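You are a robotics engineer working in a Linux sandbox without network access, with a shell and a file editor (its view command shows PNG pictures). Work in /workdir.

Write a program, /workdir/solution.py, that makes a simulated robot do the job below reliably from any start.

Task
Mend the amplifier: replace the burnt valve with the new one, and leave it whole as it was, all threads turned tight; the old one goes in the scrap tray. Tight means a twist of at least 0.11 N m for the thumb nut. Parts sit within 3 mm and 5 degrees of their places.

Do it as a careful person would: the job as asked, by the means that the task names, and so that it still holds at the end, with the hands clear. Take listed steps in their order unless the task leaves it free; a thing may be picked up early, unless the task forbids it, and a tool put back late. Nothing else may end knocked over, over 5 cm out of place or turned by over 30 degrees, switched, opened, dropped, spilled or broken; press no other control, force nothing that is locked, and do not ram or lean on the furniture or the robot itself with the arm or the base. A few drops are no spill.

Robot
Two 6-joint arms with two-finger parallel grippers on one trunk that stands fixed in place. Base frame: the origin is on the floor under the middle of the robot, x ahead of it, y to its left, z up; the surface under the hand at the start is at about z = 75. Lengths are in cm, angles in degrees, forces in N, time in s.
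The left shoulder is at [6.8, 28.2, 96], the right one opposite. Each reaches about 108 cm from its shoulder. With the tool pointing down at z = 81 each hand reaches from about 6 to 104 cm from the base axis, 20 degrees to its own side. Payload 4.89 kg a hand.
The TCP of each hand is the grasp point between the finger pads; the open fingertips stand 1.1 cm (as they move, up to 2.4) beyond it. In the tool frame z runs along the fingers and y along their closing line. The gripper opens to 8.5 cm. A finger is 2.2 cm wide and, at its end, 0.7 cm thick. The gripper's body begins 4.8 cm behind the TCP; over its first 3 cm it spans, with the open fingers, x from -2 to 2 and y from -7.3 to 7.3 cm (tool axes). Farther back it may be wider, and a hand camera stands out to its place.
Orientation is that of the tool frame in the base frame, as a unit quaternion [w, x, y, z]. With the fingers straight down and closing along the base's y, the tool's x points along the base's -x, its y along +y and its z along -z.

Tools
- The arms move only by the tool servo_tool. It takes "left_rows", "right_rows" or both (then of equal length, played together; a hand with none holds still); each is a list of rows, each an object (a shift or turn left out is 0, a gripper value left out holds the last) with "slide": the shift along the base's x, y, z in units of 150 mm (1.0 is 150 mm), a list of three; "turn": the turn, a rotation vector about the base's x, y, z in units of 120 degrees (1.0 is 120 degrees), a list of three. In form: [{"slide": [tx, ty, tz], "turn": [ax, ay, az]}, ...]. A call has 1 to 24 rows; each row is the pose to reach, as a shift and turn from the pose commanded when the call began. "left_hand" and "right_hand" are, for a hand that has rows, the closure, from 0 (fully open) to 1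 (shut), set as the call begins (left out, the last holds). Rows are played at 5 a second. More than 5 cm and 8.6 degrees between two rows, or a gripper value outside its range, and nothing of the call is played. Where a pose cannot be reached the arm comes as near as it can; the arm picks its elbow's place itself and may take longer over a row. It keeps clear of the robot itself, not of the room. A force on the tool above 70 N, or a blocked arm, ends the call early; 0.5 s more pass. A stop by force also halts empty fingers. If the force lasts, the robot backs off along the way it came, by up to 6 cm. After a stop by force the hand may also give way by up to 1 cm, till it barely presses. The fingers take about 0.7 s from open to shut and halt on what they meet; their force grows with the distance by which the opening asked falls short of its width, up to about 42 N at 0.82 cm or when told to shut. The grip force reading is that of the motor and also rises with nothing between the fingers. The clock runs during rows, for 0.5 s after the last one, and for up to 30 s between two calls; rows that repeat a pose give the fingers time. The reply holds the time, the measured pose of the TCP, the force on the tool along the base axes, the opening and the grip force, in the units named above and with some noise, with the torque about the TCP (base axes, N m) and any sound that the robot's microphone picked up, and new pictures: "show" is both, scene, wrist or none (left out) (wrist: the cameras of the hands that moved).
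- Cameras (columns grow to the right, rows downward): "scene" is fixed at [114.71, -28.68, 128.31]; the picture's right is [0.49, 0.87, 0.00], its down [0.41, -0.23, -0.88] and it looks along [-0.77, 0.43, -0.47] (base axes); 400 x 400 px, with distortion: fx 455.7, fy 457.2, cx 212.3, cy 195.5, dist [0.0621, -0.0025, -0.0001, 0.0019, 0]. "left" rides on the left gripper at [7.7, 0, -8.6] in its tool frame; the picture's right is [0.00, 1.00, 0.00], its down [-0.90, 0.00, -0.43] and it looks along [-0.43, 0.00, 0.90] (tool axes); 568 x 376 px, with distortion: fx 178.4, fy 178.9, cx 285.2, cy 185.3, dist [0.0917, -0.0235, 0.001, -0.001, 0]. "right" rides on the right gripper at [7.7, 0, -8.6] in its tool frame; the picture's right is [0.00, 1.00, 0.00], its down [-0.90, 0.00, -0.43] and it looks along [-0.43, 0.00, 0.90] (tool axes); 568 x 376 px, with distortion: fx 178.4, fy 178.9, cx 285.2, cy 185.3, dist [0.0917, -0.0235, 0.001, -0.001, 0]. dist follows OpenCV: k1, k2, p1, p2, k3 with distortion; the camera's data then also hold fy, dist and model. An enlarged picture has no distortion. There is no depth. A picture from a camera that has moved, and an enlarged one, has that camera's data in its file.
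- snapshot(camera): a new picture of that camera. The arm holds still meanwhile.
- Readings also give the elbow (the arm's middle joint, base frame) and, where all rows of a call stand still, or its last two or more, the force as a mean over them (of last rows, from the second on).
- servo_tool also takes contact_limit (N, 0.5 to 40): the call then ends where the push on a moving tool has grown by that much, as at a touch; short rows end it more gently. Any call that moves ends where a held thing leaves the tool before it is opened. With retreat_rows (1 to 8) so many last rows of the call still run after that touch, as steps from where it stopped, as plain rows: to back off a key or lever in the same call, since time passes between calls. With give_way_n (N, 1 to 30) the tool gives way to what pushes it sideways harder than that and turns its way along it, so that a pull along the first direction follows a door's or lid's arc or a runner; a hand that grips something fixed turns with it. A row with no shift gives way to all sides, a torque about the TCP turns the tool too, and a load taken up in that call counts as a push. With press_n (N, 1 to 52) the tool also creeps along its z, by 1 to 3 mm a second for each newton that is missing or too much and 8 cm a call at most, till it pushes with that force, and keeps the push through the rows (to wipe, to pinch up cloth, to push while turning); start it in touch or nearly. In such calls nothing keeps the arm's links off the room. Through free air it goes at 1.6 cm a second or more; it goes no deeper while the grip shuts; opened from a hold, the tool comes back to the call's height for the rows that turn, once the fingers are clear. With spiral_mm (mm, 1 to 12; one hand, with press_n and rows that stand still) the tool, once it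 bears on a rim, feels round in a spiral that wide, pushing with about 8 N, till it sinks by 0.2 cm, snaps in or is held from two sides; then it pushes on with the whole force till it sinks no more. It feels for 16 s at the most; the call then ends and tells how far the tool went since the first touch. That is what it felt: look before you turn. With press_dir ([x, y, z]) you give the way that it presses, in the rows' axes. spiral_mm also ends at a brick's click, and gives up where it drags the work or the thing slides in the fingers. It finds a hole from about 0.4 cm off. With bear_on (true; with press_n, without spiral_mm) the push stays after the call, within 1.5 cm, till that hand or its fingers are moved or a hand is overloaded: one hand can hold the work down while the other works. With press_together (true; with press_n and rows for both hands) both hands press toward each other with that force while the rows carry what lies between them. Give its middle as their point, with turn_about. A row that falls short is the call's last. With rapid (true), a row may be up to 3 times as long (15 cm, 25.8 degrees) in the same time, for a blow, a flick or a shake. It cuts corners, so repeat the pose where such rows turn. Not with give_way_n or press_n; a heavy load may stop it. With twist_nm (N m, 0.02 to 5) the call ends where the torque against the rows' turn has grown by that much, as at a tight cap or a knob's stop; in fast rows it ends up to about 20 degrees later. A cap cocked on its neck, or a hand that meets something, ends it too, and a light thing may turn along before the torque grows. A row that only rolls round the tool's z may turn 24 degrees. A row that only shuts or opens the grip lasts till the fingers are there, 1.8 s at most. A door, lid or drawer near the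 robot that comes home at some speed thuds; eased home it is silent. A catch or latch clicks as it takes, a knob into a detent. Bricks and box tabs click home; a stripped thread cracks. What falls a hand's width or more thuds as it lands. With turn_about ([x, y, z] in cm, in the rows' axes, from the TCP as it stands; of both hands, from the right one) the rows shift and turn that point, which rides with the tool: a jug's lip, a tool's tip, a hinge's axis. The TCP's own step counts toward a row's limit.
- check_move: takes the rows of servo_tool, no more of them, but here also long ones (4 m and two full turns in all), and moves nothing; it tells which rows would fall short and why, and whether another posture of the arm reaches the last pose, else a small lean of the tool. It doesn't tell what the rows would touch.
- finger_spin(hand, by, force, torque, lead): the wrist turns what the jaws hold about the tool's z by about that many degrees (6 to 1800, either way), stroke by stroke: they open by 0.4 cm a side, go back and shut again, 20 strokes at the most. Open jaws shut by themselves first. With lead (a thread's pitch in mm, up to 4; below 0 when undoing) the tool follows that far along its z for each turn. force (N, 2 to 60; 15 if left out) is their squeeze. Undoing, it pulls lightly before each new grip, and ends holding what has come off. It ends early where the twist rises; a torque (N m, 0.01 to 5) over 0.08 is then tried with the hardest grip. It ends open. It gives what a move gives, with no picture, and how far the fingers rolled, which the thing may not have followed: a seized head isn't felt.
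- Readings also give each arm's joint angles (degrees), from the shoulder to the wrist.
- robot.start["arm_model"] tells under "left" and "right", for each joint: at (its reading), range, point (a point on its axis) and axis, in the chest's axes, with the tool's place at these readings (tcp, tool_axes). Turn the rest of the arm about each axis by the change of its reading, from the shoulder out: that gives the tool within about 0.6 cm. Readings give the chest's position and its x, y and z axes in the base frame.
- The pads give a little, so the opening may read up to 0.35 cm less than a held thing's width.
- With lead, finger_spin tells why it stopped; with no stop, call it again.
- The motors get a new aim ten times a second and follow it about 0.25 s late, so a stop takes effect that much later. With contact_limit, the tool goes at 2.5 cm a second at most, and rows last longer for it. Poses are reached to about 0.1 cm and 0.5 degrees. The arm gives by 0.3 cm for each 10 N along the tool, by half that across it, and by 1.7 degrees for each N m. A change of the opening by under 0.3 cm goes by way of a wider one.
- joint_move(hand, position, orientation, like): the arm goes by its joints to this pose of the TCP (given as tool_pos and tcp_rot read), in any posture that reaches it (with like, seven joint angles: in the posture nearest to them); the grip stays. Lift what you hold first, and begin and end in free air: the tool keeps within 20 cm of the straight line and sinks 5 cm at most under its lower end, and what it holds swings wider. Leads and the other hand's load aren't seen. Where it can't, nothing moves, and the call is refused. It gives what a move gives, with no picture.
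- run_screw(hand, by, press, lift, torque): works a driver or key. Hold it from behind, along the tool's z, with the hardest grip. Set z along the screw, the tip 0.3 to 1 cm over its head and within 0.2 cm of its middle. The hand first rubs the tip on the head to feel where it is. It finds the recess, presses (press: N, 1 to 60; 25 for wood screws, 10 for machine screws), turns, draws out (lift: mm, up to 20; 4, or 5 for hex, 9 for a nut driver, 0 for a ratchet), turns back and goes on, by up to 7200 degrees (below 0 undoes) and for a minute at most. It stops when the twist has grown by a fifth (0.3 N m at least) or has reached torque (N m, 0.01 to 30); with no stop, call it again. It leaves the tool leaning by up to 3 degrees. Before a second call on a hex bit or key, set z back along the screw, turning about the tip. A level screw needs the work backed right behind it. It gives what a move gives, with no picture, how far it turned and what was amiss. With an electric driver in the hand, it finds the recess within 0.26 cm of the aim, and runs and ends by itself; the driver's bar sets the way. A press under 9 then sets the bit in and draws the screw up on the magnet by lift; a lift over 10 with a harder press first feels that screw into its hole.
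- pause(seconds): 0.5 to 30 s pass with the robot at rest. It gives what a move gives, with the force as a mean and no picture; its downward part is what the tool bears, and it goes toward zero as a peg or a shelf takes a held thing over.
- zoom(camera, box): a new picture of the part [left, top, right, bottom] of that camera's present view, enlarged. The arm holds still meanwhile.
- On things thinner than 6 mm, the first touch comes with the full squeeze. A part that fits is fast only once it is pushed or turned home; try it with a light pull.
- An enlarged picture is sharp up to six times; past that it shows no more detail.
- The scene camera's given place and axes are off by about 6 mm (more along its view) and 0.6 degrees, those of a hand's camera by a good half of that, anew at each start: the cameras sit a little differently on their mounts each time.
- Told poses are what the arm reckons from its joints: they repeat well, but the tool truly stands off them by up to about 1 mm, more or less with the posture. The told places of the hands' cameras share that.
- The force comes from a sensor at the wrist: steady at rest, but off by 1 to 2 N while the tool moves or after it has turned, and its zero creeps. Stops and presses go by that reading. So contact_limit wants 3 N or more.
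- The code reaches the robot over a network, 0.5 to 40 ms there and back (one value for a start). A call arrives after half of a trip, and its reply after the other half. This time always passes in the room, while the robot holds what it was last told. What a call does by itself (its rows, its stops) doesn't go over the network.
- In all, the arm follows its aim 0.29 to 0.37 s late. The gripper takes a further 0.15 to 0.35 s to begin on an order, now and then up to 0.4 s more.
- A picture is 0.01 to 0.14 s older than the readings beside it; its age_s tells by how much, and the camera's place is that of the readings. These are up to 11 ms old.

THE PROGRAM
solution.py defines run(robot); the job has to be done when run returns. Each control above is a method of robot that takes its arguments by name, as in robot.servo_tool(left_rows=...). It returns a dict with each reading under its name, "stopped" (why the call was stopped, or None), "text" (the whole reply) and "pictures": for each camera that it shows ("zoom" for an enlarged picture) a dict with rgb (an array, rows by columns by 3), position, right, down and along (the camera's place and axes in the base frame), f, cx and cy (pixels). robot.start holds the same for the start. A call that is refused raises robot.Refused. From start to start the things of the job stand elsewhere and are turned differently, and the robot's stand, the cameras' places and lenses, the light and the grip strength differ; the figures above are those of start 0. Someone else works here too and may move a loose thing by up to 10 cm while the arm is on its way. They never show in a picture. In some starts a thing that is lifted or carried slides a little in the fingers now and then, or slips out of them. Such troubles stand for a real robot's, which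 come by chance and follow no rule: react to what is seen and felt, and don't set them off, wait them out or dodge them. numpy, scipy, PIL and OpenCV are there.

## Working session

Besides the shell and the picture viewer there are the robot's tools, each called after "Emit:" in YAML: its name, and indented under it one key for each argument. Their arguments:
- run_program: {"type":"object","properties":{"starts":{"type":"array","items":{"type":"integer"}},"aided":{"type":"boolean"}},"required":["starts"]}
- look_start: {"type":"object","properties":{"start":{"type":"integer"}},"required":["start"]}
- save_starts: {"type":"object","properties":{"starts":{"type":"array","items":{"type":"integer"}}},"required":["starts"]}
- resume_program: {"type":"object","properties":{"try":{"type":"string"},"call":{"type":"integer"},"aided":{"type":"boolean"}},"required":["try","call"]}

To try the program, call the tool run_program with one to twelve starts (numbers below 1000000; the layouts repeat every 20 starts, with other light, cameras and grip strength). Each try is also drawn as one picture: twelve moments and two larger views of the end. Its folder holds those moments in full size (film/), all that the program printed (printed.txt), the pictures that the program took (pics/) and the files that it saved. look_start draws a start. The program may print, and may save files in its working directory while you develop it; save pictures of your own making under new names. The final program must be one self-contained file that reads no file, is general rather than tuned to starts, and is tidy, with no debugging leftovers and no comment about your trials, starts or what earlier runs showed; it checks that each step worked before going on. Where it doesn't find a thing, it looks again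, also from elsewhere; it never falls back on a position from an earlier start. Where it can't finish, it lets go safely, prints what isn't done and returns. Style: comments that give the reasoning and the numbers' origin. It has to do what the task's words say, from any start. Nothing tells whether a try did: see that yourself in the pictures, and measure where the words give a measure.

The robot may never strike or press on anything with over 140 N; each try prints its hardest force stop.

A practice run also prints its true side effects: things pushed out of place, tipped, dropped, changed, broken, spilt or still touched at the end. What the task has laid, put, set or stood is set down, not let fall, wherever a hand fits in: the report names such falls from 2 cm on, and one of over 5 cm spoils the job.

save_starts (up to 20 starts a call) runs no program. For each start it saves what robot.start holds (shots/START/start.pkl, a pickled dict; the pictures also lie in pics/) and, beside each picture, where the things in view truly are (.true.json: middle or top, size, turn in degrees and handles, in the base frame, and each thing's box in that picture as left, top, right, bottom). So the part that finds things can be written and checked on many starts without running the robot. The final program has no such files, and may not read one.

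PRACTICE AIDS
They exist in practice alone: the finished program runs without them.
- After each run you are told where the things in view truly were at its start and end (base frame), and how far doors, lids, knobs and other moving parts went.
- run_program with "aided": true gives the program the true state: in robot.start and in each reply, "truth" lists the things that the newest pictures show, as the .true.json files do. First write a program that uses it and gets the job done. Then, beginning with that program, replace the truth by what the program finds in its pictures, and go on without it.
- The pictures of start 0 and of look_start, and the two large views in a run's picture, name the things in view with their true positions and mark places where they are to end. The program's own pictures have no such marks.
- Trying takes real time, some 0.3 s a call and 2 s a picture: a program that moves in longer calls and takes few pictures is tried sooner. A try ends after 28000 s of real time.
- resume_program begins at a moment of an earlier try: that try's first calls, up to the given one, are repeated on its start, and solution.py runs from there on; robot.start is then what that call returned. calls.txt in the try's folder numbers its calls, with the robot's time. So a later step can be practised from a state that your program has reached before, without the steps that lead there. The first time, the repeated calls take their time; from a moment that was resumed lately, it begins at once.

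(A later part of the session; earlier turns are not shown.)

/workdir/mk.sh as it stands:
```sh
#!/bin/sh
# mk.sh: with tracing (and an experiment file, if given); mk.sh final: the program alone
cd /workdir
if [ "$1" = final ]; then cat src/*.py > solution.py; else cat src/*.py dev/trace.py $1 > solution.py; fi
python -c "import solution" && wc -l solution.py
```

```bash
cd /workdir && cat src/d_vision.py
```

```text
# ---------------------------------------------------------------- seeing

def camera_pose(picture):
    axes = np.column_stack([picture['right'], picture['down'], picture['along']])
    return Pose(picture['position'], Rotation.from_matrix(axes).as_matrix())


class View:
    """A picture without distortion, and the camera's pose."""

    def __init__(self, picture, mount=None):
        self.rgb = np.ascontiguousarray(picture['rgb'])
        self.f, self.centre = picture['f'], np.array([picture['cx'], picture['cy']])
        self.told = camera_pose(picture)
        self.camera = self.told @ (mount or Pose())
        self.open = np.ones(self.rgb.shape[:2], np.uint8)
        # In logarithms an edge is as strong in the shade as in the light; the
        # added 25 grey levels keep the grain of dark places from counting.
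        self.tone = np.log(self.rgb.astype(np.float32) + 25)
        self.smooth = cv2.GaussianBlur(self.rgb.astype(np.float32) / 100, (0, 0), 0.9)
        self.fields = {}

    def project(self, points, camera=None):
        camera = camera or self.camera
        p = (points - camera.t) @ camera.R
        return self.f * p[..., :2] / np.maximum(p[..., 2:], 0.5) + self.centre

    def scale(self, point):
        """Pixels to the centimetre there."""
        return self.f / max((point - self.camera.t) @ self.camera.R[:, 2], 0.5)

    def hide(self, points):
        cv2.fillConvexPoly(self.open, cv2.convexHull(np.round(self.project(points)).astype(np.int32)), 0)

    def sample(self, image, uv, how=cv2.INTER_LINEAR):
        uv = np.asarray(uv, np.float32)
        return cv2.remap(image, uv[..., 0], uv[..., 1], how)

    def pick(self, image, points):
        """The image's values at the pixels of these points, 0 outside."""
        column, row = np.round(self.project(points)).astype(int).T
        inside = (column >= 0) & (column < image.shape[1]) & (row >= 0) & (row < image.shape[0])
        return (image[row * inside, column * inside].T * inside).T

    def shows(self, uv):
        """Which of these pixels lie in the picture and are not hidden by the hand."""
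        return self.sample(self.open, np.reshape(uv, (-1, 1, 2)), cv2.INTER_NEAREST)[:, 0] > 0

    def contour(self, shape, pose):
        """The shape's edge points (in its own frame), their pixels and their normals in the picture."""
        points, normals = shape.contour(pose.inverse()(self.camera.t))
        return points, self.project(pose(points)), unit((normals @ pose.R.T @ self.camera.R)[:, :2])

    def field(self, blur):
        """Cosine and sine of twice the direction of the edge at each pixel, faded where it is faint.
        Spreading the directions, and not the picture, keeps thin lines such as a valve's pins."""
        blur = round(max(blur, 1.0))
        if blur not in self.fields:
            if blur == 1:
                soft = cv2.GaussianBlur(self.tone, (0, 0), 1)
                gx, gy = (cv2.Sobel(soft, -1, *order) / 8 for order in ((1, 0), (0, 1)))
                xx, yy, xy = (gx * gx).sum(2), (gy * gy).sum(2), (gx * gy).sum(2)
                field = np.dstack([xx - yy, 2 * xy]) / (xx + yy + FAINT ** 2)[..., None]
            else:
                field = cv2.GaussianBlur(self.field(1), (0, 0), 0.8 * blur)
                field /= np.hypot(np.linalg.norm(field, axis=2, keepdims=True), 0.25)
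            self.fields[blur] = field * self.open[..., None]
        return self.fields[blur]

    def agreement(self, shape, pose, shifts=np.zeros((1, 3)), slack=0.0):
        """For each shift of the pose, how well the picture's edges follow the shape's: about
        0 for chance and 1 at best. Edges may be off by slack (cm)."""
        points, _, normals = self.contour(shape, pose)
        twice = np.c_[normals[:, 0] ** 2 - normals[:, 1] ** 2, 2 * normals[:, 0] * normals[:, 1]]
        uv = self.project(pose(points) + shifts[:, None])
        found = self.sample(self.field(slack * self.scale(pose.t)), uv)
        shown = self.sample(self.open, uv, cv2.INTER_NEAREST).sum(1)
        # A body of which little shows must not win with that little.
        return (found * twice).sum((1, 2)) / np.maximum(shown, 0.6 * len(points))

    def matches(self, shape, pose, reach):
        """For each edge point, the edge of the picture that lies within reach (pixels) across it."""
        points, uv, normals = self.contour(shape, pose)
        steps = np.arange(-reach - 1, reach + 1.01, 0.5)
        line = self.sample(self.smooth, uv[:, None] + steps[:, None] * normals[:, None])
        slope = np.linalg.norm(line[:, 2:] - line[:, :-2], axis=2)
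        before, here, after = slope[:, :-2], slope[:, 1:-1], slope[:, 2:]
        steps = steps[2:-2]
        peaks = (here >= before) & (here > after) & (here > FAINT / 2)
        best = (peaks * np.sqrt(here) * (1 - 0.6 * (steps / reach) ** 2)).argmax(1)
        at = np.arange(len(points)), best
        bend = np.minimum(before[at] - 2 * here[at] + after[at], -1e-6)
        offset = steps[best] + np.clip(0.25 * (before[at] - after[at]) / bend, -0.25, 0.25)
        margin = (reach + 1) * normals
        good = peaks[at] & self.shows(uv + margin) & self.shows(uv - margin)
        weight = here[at] / np.hypot(here[at], FAINT)
        return points[good], (uv + offset[:, None] * normals)[good], (normals * weight[:, None])[good]

    def tinted(self, tint, points):
        """The share of the picture within half a centimetre of each point that has this tint."""
        hue, saturation, _ = cv2.split(cv2.cvtColor(self.smooth, cv2.COLOR_RGB2HSV))
        alike = (wrap(hue) > tint[0]) & (wrap(hue) < tint[1]) & (saturation > tint[2])
        soft = cv2.GaussianBlur(np.float32(alike * self.open), (0, 0), min(0.5 * self.scale(points.mean(0)), 9))
        return self.pick(soft, points)

    def bare(self, tone):
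        """Where the picture shows the bench, whose tone is given: its colour, no brighter, no edge."""
        off = cv2.GaussianBlur(self.tone, (0, 0), 1.5) - tone
        light = off.mean(2)
        colour = np.linalg.norm(off - light[..., None], axis=2)
        edges = np.linalg.norm(self.field(1), axis=2)
        alike = (colour < 0.13) & (light < 0.45) & (light > -0.8) & (edges < 0.85) & (self.open > 0)
        return cv2.erode(np.uint8(alike), np.ones((5, 5), np.uint8), borderValue=0)


FAINT = 0.04   # slope of the tone per pixel: twice that of the grain
PIXEL = 0.7    # how far a matched edge may miss before it counts for less
HELD = 1e-3    # as a spread: this coordinate is not free


def solve(misses, start, spread):
    """Least squares in which wrong matches fade out; spread is the doubt about each unknown."""
    def scaled(q):
        m = misses(q * spread) / PIXEL
        return np.r_[np.sign(m) * np.sqrt(np.log1p(m * m)), q]
    return least_squares(scaled, start / spread, method='lm', x_scale=1.0, max_nfev=200).x * spread


def agreement_of(views, shape, pose, slack=0.0):
    return float(np.mean([view.agreement(shape, pose, slack=slack) for view in views]))


def fit(views, shape, guess, spread, frame=Pose(), reaches=(5, 3, 2)):
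    """The pose near guess that lays the shape's edges on those of the pictures, and the agreement.
    Guess, result and spread (3 shifts, 3 turns) are in the given frame."""
    spread, q = np.array(spread, float), np.zeros(6)
    for reach in reaches:
        pairs = [(view, *view.matches(shape, frame @ guess.nudged(q), reach)) for view in views]

        def misses(q):
            pose = frame @ guess.nudged(q)
            return np.concatenate([((view.project(pose(p)) - uv) * n).sum(1) for view, p, uv, n in pairs])
        q = solve(misses, q, spread)
    pose = guess.nudged(q)
    return pose, agreement_of(views, shape, frame @ pose)


def lattice(radius, step, axes=(X, Y)):
    ticks = np.arange(-round(radius / step), round(radius / step) + 1) * step
    shifts = np.array(list(itertools.product(ticks, repeat=len(axes)))) @ np.array(axes)
    return shifts[np.linalg.norm(shifts, axis=1) <= radius + 1e-6]


def search(views, shape, poses, shifts, step):
    """The best of the given poses, each tried at each of the shifts, which lie step apart."""
    scores = np.array([np.mean([view.agreement(shape, pose, shifts, 0.6 * step) for view in views], axis=0)
                       for pose in poses])
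    which, where = np.unravel_index(scores.argmax(), scores.shape)
    return poses[which] + shifts[where]


def turned(thing, pose, axes, most, step=None):
    """The pose turned about the thing's middle by up to so many degrees, in small steps."""
    middle = thing.middle(pose)
    return [Pose(middle, turn(way)) @ (pose - middle) for way in lattice(most, step or thing.swing, axes)]


def fit_mount(views, guard, guess):
    """The camera's error on its mount and the level guard's pose that best explain all the views."""
    pairs, shape = [], guard.shape
    for view in views:
        # The slots repeat every 1.2 cm; the nuts keep the search from locking on to the wrong ones.
        pose = search([view], GUARD_AND_NUTS, turned(guard, guess, [Z], 4), lattice(3.6, 0.15), 0.15)
        pose, _ = fit([view], shape, pose, (0.3, 0.3, 0.4, 0.5, 0.5, 1), reaches=(7, 5, 3, 2))
        pairs.append((view, *view.matches(shape, pose, 2)))

    def misses(q):
        mount, pose = Pose().nudged(q[:6]), guess.nudged(q[6:])
        return np.concatenate([((view.project(pose(p), view.told @ mount) - uv) * n).sum(1)
                               for view, p, uv, n in pairs])

    # The task gives the mount's error as about 0.35 cm and 0.35 degrees.
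    spread = np.array([0.4, 0.4, 0.4, 0.4, 0.4, 0.4, 1, 1, 1, HELD, HELD, 3])
    q = least_squares(lambda q: np.r_[misses(q), q / spread], np.zeros(12)).x
    for _ in range(3):
        q = solve(misses, q, spread)
        mount, pose = Pose().nudged(q[:6]), guess.nudged(q[6:])
        for view in views:
            view.camera = view.told @ mount
        pairs = [(view, *view.matches(shape, pose, 2)) for view in views]
    return mount, pose


def scan(views, thing, places, tilts, step, keep=3):
    """The likeliest poses of the thing, resting on one of the places with one of the tilts."""
    stances = thing.stances(tilts)
    if thing.tint and len(places):
        middles = places + thing.height / 2 * Z
        places = places[np.max([view.tinted(thing.tint, middles) for view in views], axis=0) > 0.3]
    # The outline changes with the line of sight, so it is worked out anew for each tile of 6 cm.
    tiles = np.round(places[:, 0] / 6) * 1000 + np.round(places[:, 1] / 6)
    found = []
    for tile in np.unique(tiles):
        spots = places[tiles == tile]
        centre = spots.mean(0)
        near = [view for view in views if view.pick(view.open, spots).any()]
        best = (0, None)
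        for stance in stances if near else ():
            pose = thing.resting(stance) + centre
            scores = [view.agreement(thing.shape, pose, spots - centre, 0.6 * step) for view in near]
            scores = np.sort(scores, axis=0)[-3:].sum(0) / 3
            if scores.max() > best[0]:
                best = scores.max(), pose + (spots[scores.argmax()] - centre)
        found.append(best)
    return [pose for score, pose in sorted(found, key=lambda pair: -pair[0])[:keep] if score > thing.sure / 3]


def right_way(views, thing, pose):
    """The pose, or the one upended: the thing's mark has to show where it is due, and only there."""
    def evidence(way):
        mark = way(thing.mark.place.mean(0))
        due = [view for view in views if angle(mark - thing.middle(way), view.camera.t - mark) < 55]
        return sum(view.agreement(thing.mark, way, lattice(0.09, 0.03)).max() - 0.45 for view in due)
    return max((pose, thing.upended(pose)), key=evidence) if thing.mark else pose


def changed(views, earlier, points):
    """Which points lie near one that looks other than before in most of the pictures that show it."""
    votes = np.zeros(len(points))
    for now, then in zip(views, earlier):
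        shown = now.pick(now.open, points) * then.pick(then.open, points) > 0
        new, old = (cv2.GaussianBlur(view.tone, (0, 0), 1) for view in (now, then))
        # The exposure adapts, and the hand comes back to its station only within two pixels.
        tone = now.pick(new, points)
        tone -= np.median((tone - then.pick(old, points))[shown], axis=0)
        low, high = (then.pick(bound(old, np.ones((5, 5))), points) for bound in (cv2.erode, cv2.dilate))
        votes += shown * np.where(np.maximum(low - tone, tone - high).max(1) > 3 * FAINT, 1, -1)
    return cKDTree(points[votes > 0]).query(points)[0] < 1.2


def carve(views, places):
    """The points up to 7 cm over the places that no picture shows to be empty. A point is empty
    if the bare bench is seen through it. What lies beyond the bench's edge counts as taken."""
    points = np.concatenate([places + height * Z for height in (0.3, 1.5, 3, 5, 7)])
    taken = np.ones(len(points), bool)
    tones = np.concatenate([view.pick(view.tone, places)[view.pick(view.open, places) > 0] for view in views])
    for view in views:
        taken &= view.pick(view.bare(np.median(tones, axis=0)), points) == 0
    return points[np.cumprod(taken.reshape(5, -1), axis=0).ravel() > 0]
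```

```bash
cd /workdir && cat src/f_stock.py; cat dev/x11.py; cat dev/x4.py; ls runs | tail -20
```

```text
# ---------------------------------------------------------------- getting about and finding things

AREA = np.array([18, 50])    # half depth and half width of what the survey's pictures cover


class Failure(Exception):
    """The job cannot be finished."""


def cells(points):
    """Indices into a map with cells of half a centimetre; negative ones wrap round."""
    return np.round(2 * points[..., 0]).astype(int), np.round(2 * points[..., 1]).astype(int)


class Workplace:
    """What stands on the bench and where, and the arm that does the job."""

    def __init__(self, robot):
        self.arms = [Arm(robot, 'left'), Arm(robot, 'right')]
        self.arm = None
        self.bench = BENCH
        self.centre = None         # of the work area
        self.first_views = None    # of the work area, before anything was moved
        self.headroom = 1.5        # of a load over what it passes
        self.clutter = None        # points that are taken by things foreign to the job
        self.amplifier = Thing('amplifier', AMPLIFIER, (6.3, 10, 8.3), 0.4, boxes=CHASSIS + UPRIGHTS)
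        self.tray = Thing('scrap tray', TRAY, (5.5, 4.25, 2.8), 0.45, RED, boxes=TRAY_BOXES)
        self.guard = Thing('guard', GUARD, (2.2, 10, 1.5), 0.45, GREEN, (0.75, 1.65), (0, 0, 11.5))
        self.nuts = [Thing(f'{side} nut', NUT, (1.07, 1.07, 1.48), 0.52, YELLOW, (0.74, 1.86), (0, y, 13), NUT_HOLE)
                     for side, y in (('left', 8.5), ('right', -8.5))]
        self.can = Thing('can', CAN, (1.44, 1.44, 7.02), 0.55, None, (5.4, 1.6), (0, 0, 4.2), CAN_HOLE)
        self.burnt = Thing('burnt valve', BURNT, (1.04, 1.04, 5.33), 0.42, None, (3.5, 1.85), (0, 0, 4.3))
        self.valve = Thing('new valve', VALVE, (1.04, 1.04, 5.33), 0.42, None, (3.5, 1.85), (0, 0, 4.3))
        self.parts = [*self.nuts, self.guard, self.can, self.burnt, self.valve]
        for part in self.parts:
            part.fitted = part is not self.valve

    def standing(self, but=None):
        """The things whose places are known, the amplifier at least roughly."""
        loose = [thing for thing in (self.tray, *self.parts) if thing.pose and not thing.lost]
        return [thing for thing in (self.amplifier, *loose) if thing is not but and thing is not self.arm.load]

    def place_amplifier(self, pose):
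        self.amplifier.pose = pose
        for part in self.parts:
            if part.fitted:
                part.pose = pose @ part.home

    def at_home(self, part):
        """Whether the part stands at its home or is caught just over it."""
        return span(part.pose.t, self.amplifier.pose(part.home.t)) < 0.4 and not fallen(part.pose)

    # ---- getting about

    def clear_height(self):
        """The TCP's height at which fingers and load pass 1.5 over the thumb nuts."""
        arm = self.arm
        hang = np.linalg.norm(arm.held.t) if arm.load else 0
        return self.bench + 16 + max(2.5, hang)

    def rise(self):
        arm, height = self.arm, self.clear_height()
        if arm.aim.t[2] < height - 0.3:
            arm.move(arm.within_reach(arm.aim.at_height(height)))

    def travel(self, goal, opening=None):
        """Over everything to the place above the goal, or to the goal if that is higher."""
        self.rise()
        self.arm.swing_to(self.arm.within_reach(goal.at_height(max(goal.t[2], self.clear_height()))), opening)

    def retire(self, arm):
        """Up and back to the arm's own side, out of the other's way."""
        self.arm = arm
        self.travel(hand_at(level(arm.shoulder, self.bench + 35) + (34, -6 * arm.sign, 0)))

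    def relief(self):
        """A map of heights over the bench, widened by a cell. Clutter is known only in layers of 2 cm."""
        points = np.concatenate([self.clutter.data + 2 * Z, *(thing.pose(thing.points) for thing in self.standing())])
        heights = np.zeros((400, 400))
        np.maximum.at(heights, cells(points), points[:, 2] - self.bench)
        return maximum_filter(heights, 3, mode='wrap')

    def carry(self, goal):
        """Takes the load to a place above the goal, gently and low: should it slip, it is to fall little
        and on nothing. It goes out by one gate and in by another, each leg at a height of its own."""
        arm, start, relief = self.arm, self.arm.aim, self.relief()
        beside = maximum_filter(relief, 9, mode='wrap')
        body = np.concatenate([arm.held(arm.load.points), hand_skin(arm.opening)])
        # On the middle leg the hand first rolls on the spot and then moves.
        roll, shares = arm.roll_for(goal), np.r_[np.zeros(15), np.linspace(0, 1, 30)]
        turns = [Pose(R=start.R @ turn(-part * Z)) for part in np.linspace(0, roll, 15)]
        turns += [turns[-1].nudged(share * turns[-1].way_to(Pose(R=goal.R))) for share in shares[15:]]
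        turning = np.array([pose(body) for pose in turns])

        def leg(a, b, bodies):
            points = bodies + (level(a) + np.outer(shares, level(b - a)))[:, None]
            height = (relief[cells(points)] - points[..., 2]).max() + self.headroom
            under = 2 * beside[cells(points[:, :len(arm.load.points)])].max(1)
            # What is round rolls on in the line of the way, and the bench is narrow; so across it counts more.
            rolls = 2 * abs(b[0] - a[0]) * height * arm.load.round
            return height, span(a, b) * (height + under.mean()) + rolls, under[-1]

        def gates(end, bodies):
            shifts = [shift for radius in (7, 9, 12) for shift in ring(radius, 12)
                      if arm.reaches(end.at_height(self.clear_height()) + shift)]
            return [(end + shift, *leg(end.t, end.t + shift, bodies)) for shift in (np.zeros(3), *shifts)]

        ways = []
        for (a, out, harm_a, under_a), (b, into, harm_b, under_b) in itertools.product(
                gates(start, turning[0]), gates(goal, turning[-1])):
            across, harm, _ = leg(a.t, b.t, turning)
            heights = np.array([start.t[2] - self.bench, out, across, into, goal.t[2] - self.bench])
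            climbs = abs(np.diff(heights ** 2)).sum() / 2 + abs(np.diff(heights[1:4])) @ (under_a, under_b)
            ways.append((harm_a + harm + harm_b + climbs, a, b, heights[1:4]))
        _, a, b, heights = min(ways, key=lambda way: way[0])
        for end, height, rolled in zip((a, b, goal), self.bench + heights, (0, roll, 0)):
            self.glide(arm.aim.at_height(height))
            if abs(rolled) > 1:
                arm.roll(rolled)
            self.glide(end.at_height(height))

    def glide(self, goal):
        """Twice the force that reads as a touch, and less than half of what shifts the amplifier."""
        if abs(self.arm.aim.way_to(goal)).max() > 0.3 and self.arm.feel(goal, force=8, pace=2.5):
            self.headroom += 4
            self.amplifier.lost = True
            raise Setback('the hand met something on its way')

    # ---- looking

    def look_round(self, point, radius, height=0):
        """Pictures from three sides: the camera stands 7.7 off the hand's axis, so a roll takes it round."""
        arm, views = self.arm, []
        way = -1 if arm.posture(arm.pose)[1] > 0 else 1
        over = arm.within_reach(hand_at(level(point, max(self.bench + height, self.clear_height()))))
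        for yaw in (-115, 0, 115)[::way]:
            self.travel(hand_at(over.t, yaw - arm.posture(over)[1]))
            views.append(arm.look(point, radius))
        return views[::way]

    def calibrate(self, guess):
        """Measures how the camera sits on its mount, and with it the guard's pose, from pictures of the
        guard. Rolls tell the mount's shifts from its turns, leans its depth, and a step aside its roll."""
        arm, views, middle = self.arm, [], self.guard.middle(guess)
        for yaw, lean, step in ((-90, 0, 0), (0, 20, 0), (0, -20, 0), (0, 0, 12), (90, 0, 0)):
            hand = hand_at(middle, guess.yaw + yaw, lean)
            self.travel(Pose(hand((-3, step * arm.sign, -12)), hand.R))
            views.append(arm.look(middle, 11))
        mount, pose = fit_mount(views, self.guard, guess)
        for part in (self.guard, *self.nuts):
            if agreement_of(views, part.shape, pose @ self.guard.home.inverse() @ part.home) < 0.8 * part.sure:
                return None
        arm.mount = mount
        return pose

    def find_amplifier(self):
        """By its green guard, which is the easiest to tell. The first look goes to the middle of
        what both arms reach, the next ones to the places round it."""
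        for place in ((68, 8), (68, 38), (68, -22), (45, 20), (45, -10)):
            centre = level(place, self.bench + 11.5)
            views = self.look_round(centre, 22, 33)
            for guess in scan(views, self.guard, centre + lattice(26, 0.5), [0], 0.5):
                guard = self.calibrate(guess)
                if guard:
                    pose = guard @ self.guard.home.inverse()
                    self.bench = pose.t[2]
                    # The guard is alike at both ends; the chassis tells which way the amplifier faces.
                    self.place_amplifier(max((pose, pose @ Pose(R=turn(180 * Z))),
                                             key=lambda way: agreement_of(views, AMPLIFIER, way, 0.3)))
                    return True
        return False

    def take_stock(self):
        """Finds everything before anything is taken apart. The first arm that reaches both nuts does the job."""
        for arm, other in (self.arms, self.arms[::-1]):
            self.retire(other)
            self.retire(arm)
            if self.find_amplifier() and all(arm.reaches(hand_at(nut.pose.t + 6 * Z)) for nut in self.nuts):
                break
        else:
            raise Failure('no amplifier was found within reach')
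        # The work area has more room on that arm's side.
        self.centre = self.amplifier.pose.t + (1, 8 * arm.sign, 0)
        self.first_views = self.survey()
        for thing in (self.tray, self.valve):
            self.find(thing)
        places = self.work_area(0.5)
        foreign = np.min([thing.gap(places) for thing in self.standing()], axis=0) > 1.5
        self.clutter = cKDTree(carve(self.first_views, places[foreign]))

    def work_area(self, step, ahead=0):
        places = self.centre + lattice(AREA[1], step)
        return places[self.inside(places) > 0] + ahead * X

    def inside(self, points):
        """How far the points lie inside the work area."""
        return np.min(AREA - abs(points - self.centre)[:, :2], axis=1)

    def survey(self, ahead=0):
        """Pictures of the work area from three stations."""
        stations = [self.centre + (ahead, y * self.arm.sign, 0) for y in (-24, 0, 24)]
        return [view for station in stations for view in self.look_round(station, 18, 25)]

    def supports(self, thing, places):
        """The places raised to what a part could rest on there, and its home, to which it may have fallen back."""
        if not thing.home:
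            return places
        others = self.standing(but=thing)
        places[:, 2] = np.maximum(self.bench, np.max([other.top(places) for other in others], axis=0))
        for other in others:
            if other.round:
                places = places[other.gap(places) > 0.1]
        home = self.amplifier.pose(thing.home.t)
        return np.concatenate([places, *(home + lattice(thing.extent / 3, 0.2) + z * Z for z in (0, 0.4, 0.8, 1.2))])

    def caught(self, views):
        """The guard may have fallen on the studs' ends, from which it hangs rolled by up to 64 degrees."""
        guard = self.guard
        poses = [pose for way in turned(guard, self.amplifier.pose @ guard.home, [Z], 8, 2)
                 for pose in turned(guard, way, [way.R[:, 1]], 64, 4)]
        pose = search(views, guard.shape, poses, lattice(1.5, 0.3, (X, Y, Z)), 0.3)
        return [pose] if agreement_of(views, guard.shape, pose, 0.18) > guard.sure else []

    def leads(self, thing):
        """Guesses at the thing's pose: near the place where it was last, then wherever the work area has
        changed, then from other stations."""
        step = 0.3 if thing.round else 0.5
        if thing.pose:
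            places = self.supports(thing, level(thing.middle(), self.bench) + lattice(thing.extent + 3, step))
            views = self.look_round(np.median(places, axis=0) + Z, 2 * thing.extent + 3)
            if thing is self.guard:
                yield from self.caught(views)
            places = places[self.clutter.query(places)[0] > 0.5]
            yield from scan(views, thing, places, [0, 90], step)
            if thing.round:
                yield from scan(views, thing, places, range(15, 90, 15), step)
            views, places = self.survey(), self.supports(thing, self.work_area(step))
            yield from scan(views, thing, places[changed(views, self.first_views, places + Z)], [0, 90], step, keep=6)
        else:
            yield from scan(self.first_views, thing, self.work_area(step), [0], step)
        for ahead in (14, -14):
            yield from scan(self.survey(ahead), thing, self.supports(thing, self.work_area(step, ahead)), [0, 90], step)

    def find(self, thing):
        thing.lost = True
        if not any(self.inspect(thing, guess) for guess in self.leads(thing)):
            raise Failure(f'the {thing.name} was not found')

    def inspect(self, thing, guess, doubt=1.0):
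        """Measures the thing's pose from three sides, if it is near the guess."""
        views = self.look_round(thing.middle(guess), thing.extent + 2)
        if thing is self.amplifier:
            for view in views:
                view.hide(self.guard.pose(self.guard.points))
        pose, spread = guess, (0.2, 0.2, 0.2, 3, 3, 3)
        for _ in range(2):
            poses = turned(thing, pose, pose.R.T[[0, 1 if thing.round else 2]], 3 * thing.swing)
            poses += [thing.upended(way) for way in poses if 45 < way.tilt < 135]
            if thing in self.nuts:      # so squat that a guess tells little of how it lies
                poses += [Pose(thing.middle(pose), R) @ Pose(-thing.height / 2 * Z) for R in thing.stances([0, 90])]
            if thing is self.guard:     # its roll shows less than its other turns
                poses += turned(thing, pose, [pose.R[:, 1]], 12, 2)
            pose = search(views, thing.shape, poses, lattice(0.5, 0.1, (X, Y, Z)), 0.1)
            if not thing.round:
                # Long straight edges and the guard's slots also agree well when slid along themselves.
                pose = search(views, thing.shape, [pose], lattice(5, 0.1), 0.1)
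        pose, _ = max((fit(views, thing.shape, start, spread) for start in (guess, pose)), key=lambda found: found[1])
        # A tilt too small to be told is taken for none.
        if pose.tilt < max(1.3 * thing.swing, 3):
            pose, spread = Pose(pose.t, turn(pose.yaw * Z)), (0.2, 0.2, 0.2, HELD, HELD, HELD if thing.round else 1)
        pose, agreement = fit(views, thing.shape, right_way(views, thing, pose), spread)
        # The two nuts look alike, and so do the two valves.
        twins = [other for other in self.standing(but=thing) if other.radius == thing.radius]
        if agreement < doubt * thing.sure or any(twin.gap(thing.middle(pose)[None]) == 0 for twin in twins):
            return False
        if thing.middle(pose)[2] - thing.depth(pose.R) < self.bench - 0.6:
            return False     # nothing lies in the bench
        thing.pose, thing.lost = pose, False
        if thing is self.amplifier:
            self.place_amplifier(Pose(level(pose.t, self.bench), turn(pose.yaw * Z)))
        return True

    def look_again(self, thing):
        if not self.inspect(thing, thing.pose):
            self.find(thing)

    def glance(self, thing, reach=1.4):
        """One picture from where the hand is, to see that the thing is still there, and just where.
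        The hand looks along a fallen part, and so can tell only how far it lies to the side."""
        views, was = [self.arm.look(thing.middle(), thing.extent + 1.5)], thing.pose
        axes = [unit(np.cross(Z, was.R[:, 2]))] if fallen(was) else (X, Y)
        pose = search(views, thing.shape, [was], lattice(reach, 0.07, axes), 0.07)
        free = HELD if fallen(was) else 0.2
        pose, agreement = fit(views, thing.shape, pose, (free, free, HELD, HELD, HELD, HELD if thing.round else 2))
        if agreement < (0.4 if fallen(was) else 0.8) * thing.sure or thing.fitted and span(pose.t, was.t) > 0.5:
            thing.lost, self.amplifier.lost = True, thing.fitted
            raise Setback(f'the {thing.name} is not where it was')
        thing.pose = right_way(views, thing, pose)
        if thing.pose is not pose:
            raise Setback(f'the {thing.name} lies the other way round')

    def sight(self, shape, feature, hand, aside):
        """How far a feature of the amplifier stands off its known place. Told poses are off by up to 0.1
        with the posture; a look with the hand turned as it will work cancels that. The hand steps aside
        so that neither it nor a load hides the feature."""
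        point = self.amplifier.pose(feature)
        guess = Pose(level(point, self.bench), self.amplifier.pose.R)
        self.travel(Pose(guess.t - hand.R @ aside, hand.R))
        views = [self.arm.look(point, 3)]
        pose = search(views, shape, [guess], lattice(0.45, 0.03), 0.03)
        pose, agreement = fit(views, shape, pose, (0.1, 0.1, HELD, HELD, HELD, HELD), reaches=(3, 2))
        if agreement < 0.35:
            self.amplifier.lost = True
            raise Setback('the amplifier is not where it was')
        return pose.t - guess.t


# lets the guard fall on the studs, to practise that recovery
def experiment(robot):
    import os
    n = int(os.getcwd().split('start')[-1]); rng = np.random.default_rng(n)
    job = Job(robot)
    for step in job.steps()[:3]: job.persist(*step[1:])
    arm, guard = job.arm, job.guard
    for k in range(4):
        job.persist(job.fetch, guard)
        hand = job.hand_home(guard) + ((-1) ** k * rng.uniform(0.15, 0.8), rng.uniform(-0.6, 0.6), rng.uniform(2, 3))
        arm.move(hand.at_height(arm.aim.t[2] + 1)); arm.move(hand)
        arm.let_go().lost = True; arm.jaws(6); arm.jaws(6); job.rise()
        arm.look(guard.middle(), 14)
        _note(f"DROPPED {[(t['centre'], t['yaw'], t['tilt']) for t in robot.truth if t['name'] == 'valve guard']}")
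        if k == 1: arm.heard += 'pop'
        try: job.persist(job.put_guard_on)
        except Failure as e: return print('FAILED', k, e)
        print('ok', k)


# drops parts on purpose, to practise the recoveries
CHANCE = {'burnt valve': .7, 'new valve': .7, 'can': .45, 'guard': .15, 'left nut': .2, 'right nut': .2}
def experiment(robot):
    import os, zlib
    rng = np.random.default_rng(zlib.crc32(robot.start['pictures']['scene']['rgb'].tobytes()) + SEED)
    if int(os.getcwd().split('start')[-1]) < 100: CHANCE.update(dict.fromkeys(CHANCE, 0))
    state = {'left': None, 'seen': set()}
    play, take, persist = Arm.play, Job.take, Job.persist
    def new_persist(self, step, *a):
        th = next((x for x in a if isinstance(x, Thing)), None)
        state['left'] = rng.uniform(2, 36) if th and rng.random() < CHANCE[th.name] else None
        return persist(self, step, *a)
    def new_play(self, rows, opening=None, **o):
        if self.load and state['left'] is not None and 'turn_about' not in o:
            far = np.linalg.norm(np.array(rows)[:, :3], axis=1)
            if far[-1] > state['left']:
                k = int(np.argmax(far > state['left'])); state['left'] = None
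                play(self, rows[:k + 1], opening, **o)
                _note(f'DROP {self.load.name} from {_show(self.pose @ self.held)}')
                w = 2 * self.load.radius
                play(self, [np.zeros(6)], w + 1)
                return play(self, [np.zeros(6)], w - 0.8)
            state['left'] -= far[-1]
        return play(self, rows, opening, **o)
    Arm.play, Job.persist = new_play, new_persist
    jaws = Arm.jaws
    def new_jaws(self, opening):
        jaws(self, opening)
        if _stack and _stack[-1].startswith('tighten'):
            pose = self.pose; self.look(pose(2 * Z), 3); self.pose = pose
            ts = [t for t in robot.truth if t['name'] == 'thumb nut']
            if ts: _note(f"YAW {opening:.0f} {min(ts, key=lambda t: span(t['centre'], pose.t))['yaw']}")
    Arm.jaws = new_jaws
    _run(robot)
SEED = 0
033_start14
033_start15
033_start16
033_start17
034_start200
034_start201
034_start202
034_start203
034_start204
034_start205
034_start206
034_start207
034_start208
034_start209
034_start210
034_start211
035_start14
035_start17
035_start3
035_start6
```

```bash
cd /workdir && ./mk.sh dev/x11.py
```

```text
1651 solution.py
```

Emit:
run_program:
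  starts: [14,17,3]
  aided: true

```text
start 14: the program ran to its end; ended at 1447 s after 618 calls; force stops 0; side effects: none; picture: runs/036_start14/film.png
truly, at the start (base frame, cm): valve guard middle [66.0, 13.0, 87.2], turned -90.0 degrees; new valve middle [75.9, 32.8, 77.8], turned -170.0 degrees; power valve middle [66.0, 17.4, 83.1], turned -90.0 degrees; power valve middle [66.0, 8.6, 83.1], turned -90.0 degrees; screening can middle [66.0, 13.0, 82.7], turned -90.0 degrees; thumb nut middle [66.0, 21.5, 88.7], turned -90.0 degrees; thumb nut middle [66.0, 4.5, 88.7], turned -90.0 degrees; burnt valve middle [66.0, 13.0, 82.2], turned -90.0 degrees; scrap top [66.9, -5.3, 75.4], turned -130.0 degrees; scrap tray middle [66.9, -5.3, 76.4], turned -130.0 degrees; valve holder middle [70.0, 30.0, 76.2], turned -90.0 degrees; amplifier middle [69.0, 13.0, 81.9], turned -90.0 degrees; marker middle [80.8, 34.8, 75.7], turned -86.0 degrees; charger switch middle [85.7, 28.6, 78.0], turned to -12.0 degrees (shut -12.0, open 12.0); drive middle [86.8, 44.0, 80.8], turned -90.0 degrees; guitar pick middle [81.9, -6.9, 75.1], turned -90.0 degrees
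truly, at the end (base frame, cm): valve guard middle [65.9, 13.0, 87.2], turned -90.0 degrees; new valve middle [75.9, 32.8, 77.8], turned -170.0 degrees; power valve middle [66.0, 17.4, 83.1], turned -90.0 degrees; power valve middle [66.0, 8.6, 83.1], turned -90.0 degrees; screening can middle [66.0, 13.0, 82.7], turned -88.0 degrees; thumb nut middle [61.0, 33.1, 75.7], turned -26.0 degrees; thumb nut middle [67.0, 39.1, 75.7], turned -44.0 degrees; burnt valve middle [66.0, 13.0, 82.2], turned -90.0 degrees; scrap top [66.9, -5.3, 75.4], turned -130.0 degrees; amplifier middle [69.0, 13.0, 81.9], turned -90.0 degrees; valve holder middle [70.0, 30.0, 76.2], turned -90.0 degrees; scrap tray middle [66.9, -5.3, 76.4], turned -130.0 degrees; battery middle [85.0, 15.0, 75.7], turned -104.0 degrees; tin lid middle [85.0, 1.0, 77.8], turned -90.0 degrees; battery middle [86.0, 18.3, 75.7], turned -82.0 degrees; pick tin middle [85.0, 1.0, 76.5], turned -90.0 degrees
truly, parts that move: charger switch turns from -12 (shut) to 12 (open) degrees: -12 at the start, -12 to -12 on the way, -12 at the end; second spring contact slides from 0 (shut) to 4 (open) mm: -0 at the start, -0 to -0 on the way, -0 at the end; first spring contact slides from 0 (shut) to 4 (open) mm: -0 at the start, -0 to -0 on the way, -0 at the end; copy button slides from 0 (shut) to 2 (open) mm: -0 at the start, -0 to -0 on the way, -0 at the end; dock switch turns from -12 (shut) to 12 (open) degrees: -12 at the start, -12 to -12 on the way, -12 at the end
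ok 0
ok 1
ok 2
ok 3

start 17: the program ran to its end; ended at 1272 s after 553 calls; force stops 0; side effects: none; picture: runs/036_start17/film.png
truly, at the start (base frame, cm): valve guard middle [61.0, 8.0, 87.2], turned -90.0 degrees; new valve middle [52.5, 0.7, 77.8], turned 147.0 degrees; power valve middle [61.0, 12.4, 83.1], turned -90.0 degrees; power valve middle [61.0, 3.6, 83.1], turned -90.0 degrees; screening can middle [61.0, 8.0, 82.7], turned -90.0 degrees; thumb nut middle [61.0, 16.5, 88.7], turned -90.0 degrees; thumb nut middle [61.0, -0.5, 88.7], turned -90.0 degrees; burnt valve middle [61.0, 8.0, 82.2], turned -90.0 degrees; scrap top [65.0, -12.0, 75.4], turned -90.0 degrees; drive middle [81.8, 39.0, 80.8], turned -90.0 degrees; valve holder middle [65.0, 25.0, 76.2], turned -90.0 degrees; scrap tray middle [65.0, -12.0, 76.4], turned -90.0 degrees; marker middle [75.8, 29.8, 75.7], turned -86.0 degrees; drive middle [86.0, 39.0, 80.8], turned -90.0 degrees; charger switch middle [80.7, 23.6, 78.0], turned to -12.0 degrees (shut -12.0, open 12.0); first spring contact middle [83.5, 23.0, 77.6], slid to -0.0 (shut 0.0, open 0.4)
truly, at the end (base frame, cm): valve guard middle [61.0, 7.9, 87.2], turned -89.0 degrees; new valve middle [52.5, 0.7, 77.8], turned 147.0 degrees; power valve middle [61.0, 12.4, 83.1], turned -90.0 degrees; power valve middle [61.0, 3.6, 83.1], turned -90.0 degrees; screening can middle [61.0, 8.0, 82.7], turned -90.0 degrees; thumb nut middle [55.9, 28.0, 75.7], turned -30.0 degrees; thumb nut middle [54.5, -8.0, 75.7], turned -60.0 degrees; burnt valve middle [61.0, 8.0, 82.2], turned -90.0 degrees; scrap top [65.0, -12.0, 75.4], turned -90.0 degrees; amplifier middle [64.0, 8.0, 81.9], turned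 -90.0 degrees; valve holder middle [65.0, 25.0, 76.2], turned -90.0 degrees; battery middle [80.0, 10.0, 75.7], turned -104.0 degrees; scrap tray middle [65.0, -12.0, 76.4], turned -90.0 degrees; tin lid middle [80.0, -4.0, 77.8], turned -90.0 degrees; battery middle [81.0, 13.3, 75.7], turned -82.0 degrees; pick tin middle [80.0, -4.0, 76.5], turned -90.0 degrees
truly, parts that move: charger switch turns from -12 (shut) to 12 (open) degrees: -12 at the start, -12 to -12 on the way, -12 at the end; first spring contact slides from 0 (shut) to 4 (open) mm: -0 at the start, -0 to -0 on the way, -0 at the end; second spring contact slides from 0 (shut) to 4 (open) mm: -0 at the start, -0 to -0 on the way, -0 at the end; copy button slides from 0 (shut) to 2 (open) mm: -0 at the start, -0 to -0 on the way, -0 at the end; dock switch turns from -12 (shut) to 12 (open) degrees: -12 at the start, -12 to -12 on the way, -12 at the end
ok 0
ok 1
ok 2
ok 3

start 3: the program ran to its end; ended at 1319 s after 558 calls; force stops 0; side effects: none; picture: runs/036_start3/film.png
truly, at the start (base frame, cm): valve guard middle [71.0, 18.0, 87.2], turned -90.0 degrees; new valve middle [65.7, 35.2, 77.8], turned -170.0 degrees; power valve middle [71.0, 22.4, 83.1], turned -90.0 degrees; power valve middle [71.0, 13.6, 83.1], turned -90.0 degrees; screening can middle [71.0, 18.0, 82.7], turned -90.0 degrees; thumb nut middle [71.0, 26.5, 88.7], turned -90.0 degrees; thumb nut middle [71.0, 9.5, 88.7], turned -90.0 degrees; burnt valve middle [71.0, 18.0, 82.2], turned -90.0 degrees; scrap top [75.0, -2.0, 75.4], turned -90.0 degrees; valve holder middle [75.0, 35.0, 76.2], turned -90.0 degrees
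truly, at the end (base frame, cm): valve guard middle [71.0, 18.1, 87.2], turned -90.0 degrees; new valve middle [65.7, 35.2, 77.8], turned -170.0 degrees; power valve middle [71.0, 22.4, 83.1], turned -90.0 degrees; power valve middle [71.0, 13.6, 83.1], turned -90.0 degrees; screening can middle [71.0, 18.0, 82.7], turned -89.0 degrees; thumb nut middle [70.7, 44.0, 75.7], turned -30.0 degrees; thumb nut middle [64.7, 1.9, 75.7], turned -60.0 degrees; burnt valve middle [71.0, 18.0, 82.2], turned -90.0 degrees; scrap top [75.0, -2.0, 75.4], turned -90.0 degrees; amplifier middle [74.0, 18.0, 81.9], turned -90.0 degrees; valve holder middle [75.0, 35.0, 76.2], turned -90.0 degrees; battery middle [90.0, 20.0, 75.7], turned -104.0 degrees; scrap tray middle [75.0, -2.0, 76.4], turned -90.0 degrees; tin lid middle [90.0, 6.0, 77.8], turned -90.0 degrees; battery middle [91.0, 23.3, 75.7], turned -82.0 degrees; charger switch middle [90.7, 33.6, 78.0], turned to -12.0 degrees (shut -12.0, open 12.0)
truly, parts that move: charger switch turns from -12 (shut) to 12 (open) degrees: -12 at the start, -12 to -12 on the way, -12 at the end; second spring contact slides from 0 (shut) to 4 (open) mm: -0 at the start, -0 to -0 on the way, -0 at the end; first spring contact slides from 0 (shut) to 4 (open) mm: -0 at the start, -0 to -0 on the way, -0 at the end; copy button slides from 0 (shut) to 2 (open) mm: -0 at the start, -0 to -0 on the way, -0 at the end; dock switch turns from -12 (shut) to 12 (open) degrees: -12 at the start, -12 to -12 on the way, -12 at the end
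ok 0
ok 1
ok 2
ok 3
```

```bash
cd /workdir && ./mk.sh dev/x4.py && cat dev/seatstat.py
```

```text
1668 solution.py
import glob,re,sys,numpy as np
for name in ('new valve','can'):
  print('==',name)
  for f in sorted(sum((glob.glob(f'/workdir/runs/{r}_*/events.txt') for r in sys.argv[1:]),[])):
    L=[re.sub(' +',' ',l).strip() for l in open(f)]
    for i,l in enumerate(L):
        if re.search(f' confirm {name}$',l):
            j=max(k for k in range(i) if '= held' in L[k])
            err=re.search(r'ERR .*(\[.*\]) tilt (\S+)',L[j])
            stops=[x for x in L[j:i] if ' ! ' in x]
            P=[np.array(eval(re.search(r'pos (\[.*?\])',x)[1])) for x in stops]
            T=[float(x.split()[1]) for x in stops]
            res=next(x for x in L[i:] if re.search('= (True|False)',x))
            print(f.split('/')[-2],err and err[1],'|',' '.join(f"{np.round(p-P[-1],2)}{'S' if 'snap' in x else ''}" for p,x in zip(P,stops)),f'{T[-1]-T[0]:.0f}s','|',re.sub('.*ERR [a-z ]*','',res))
```

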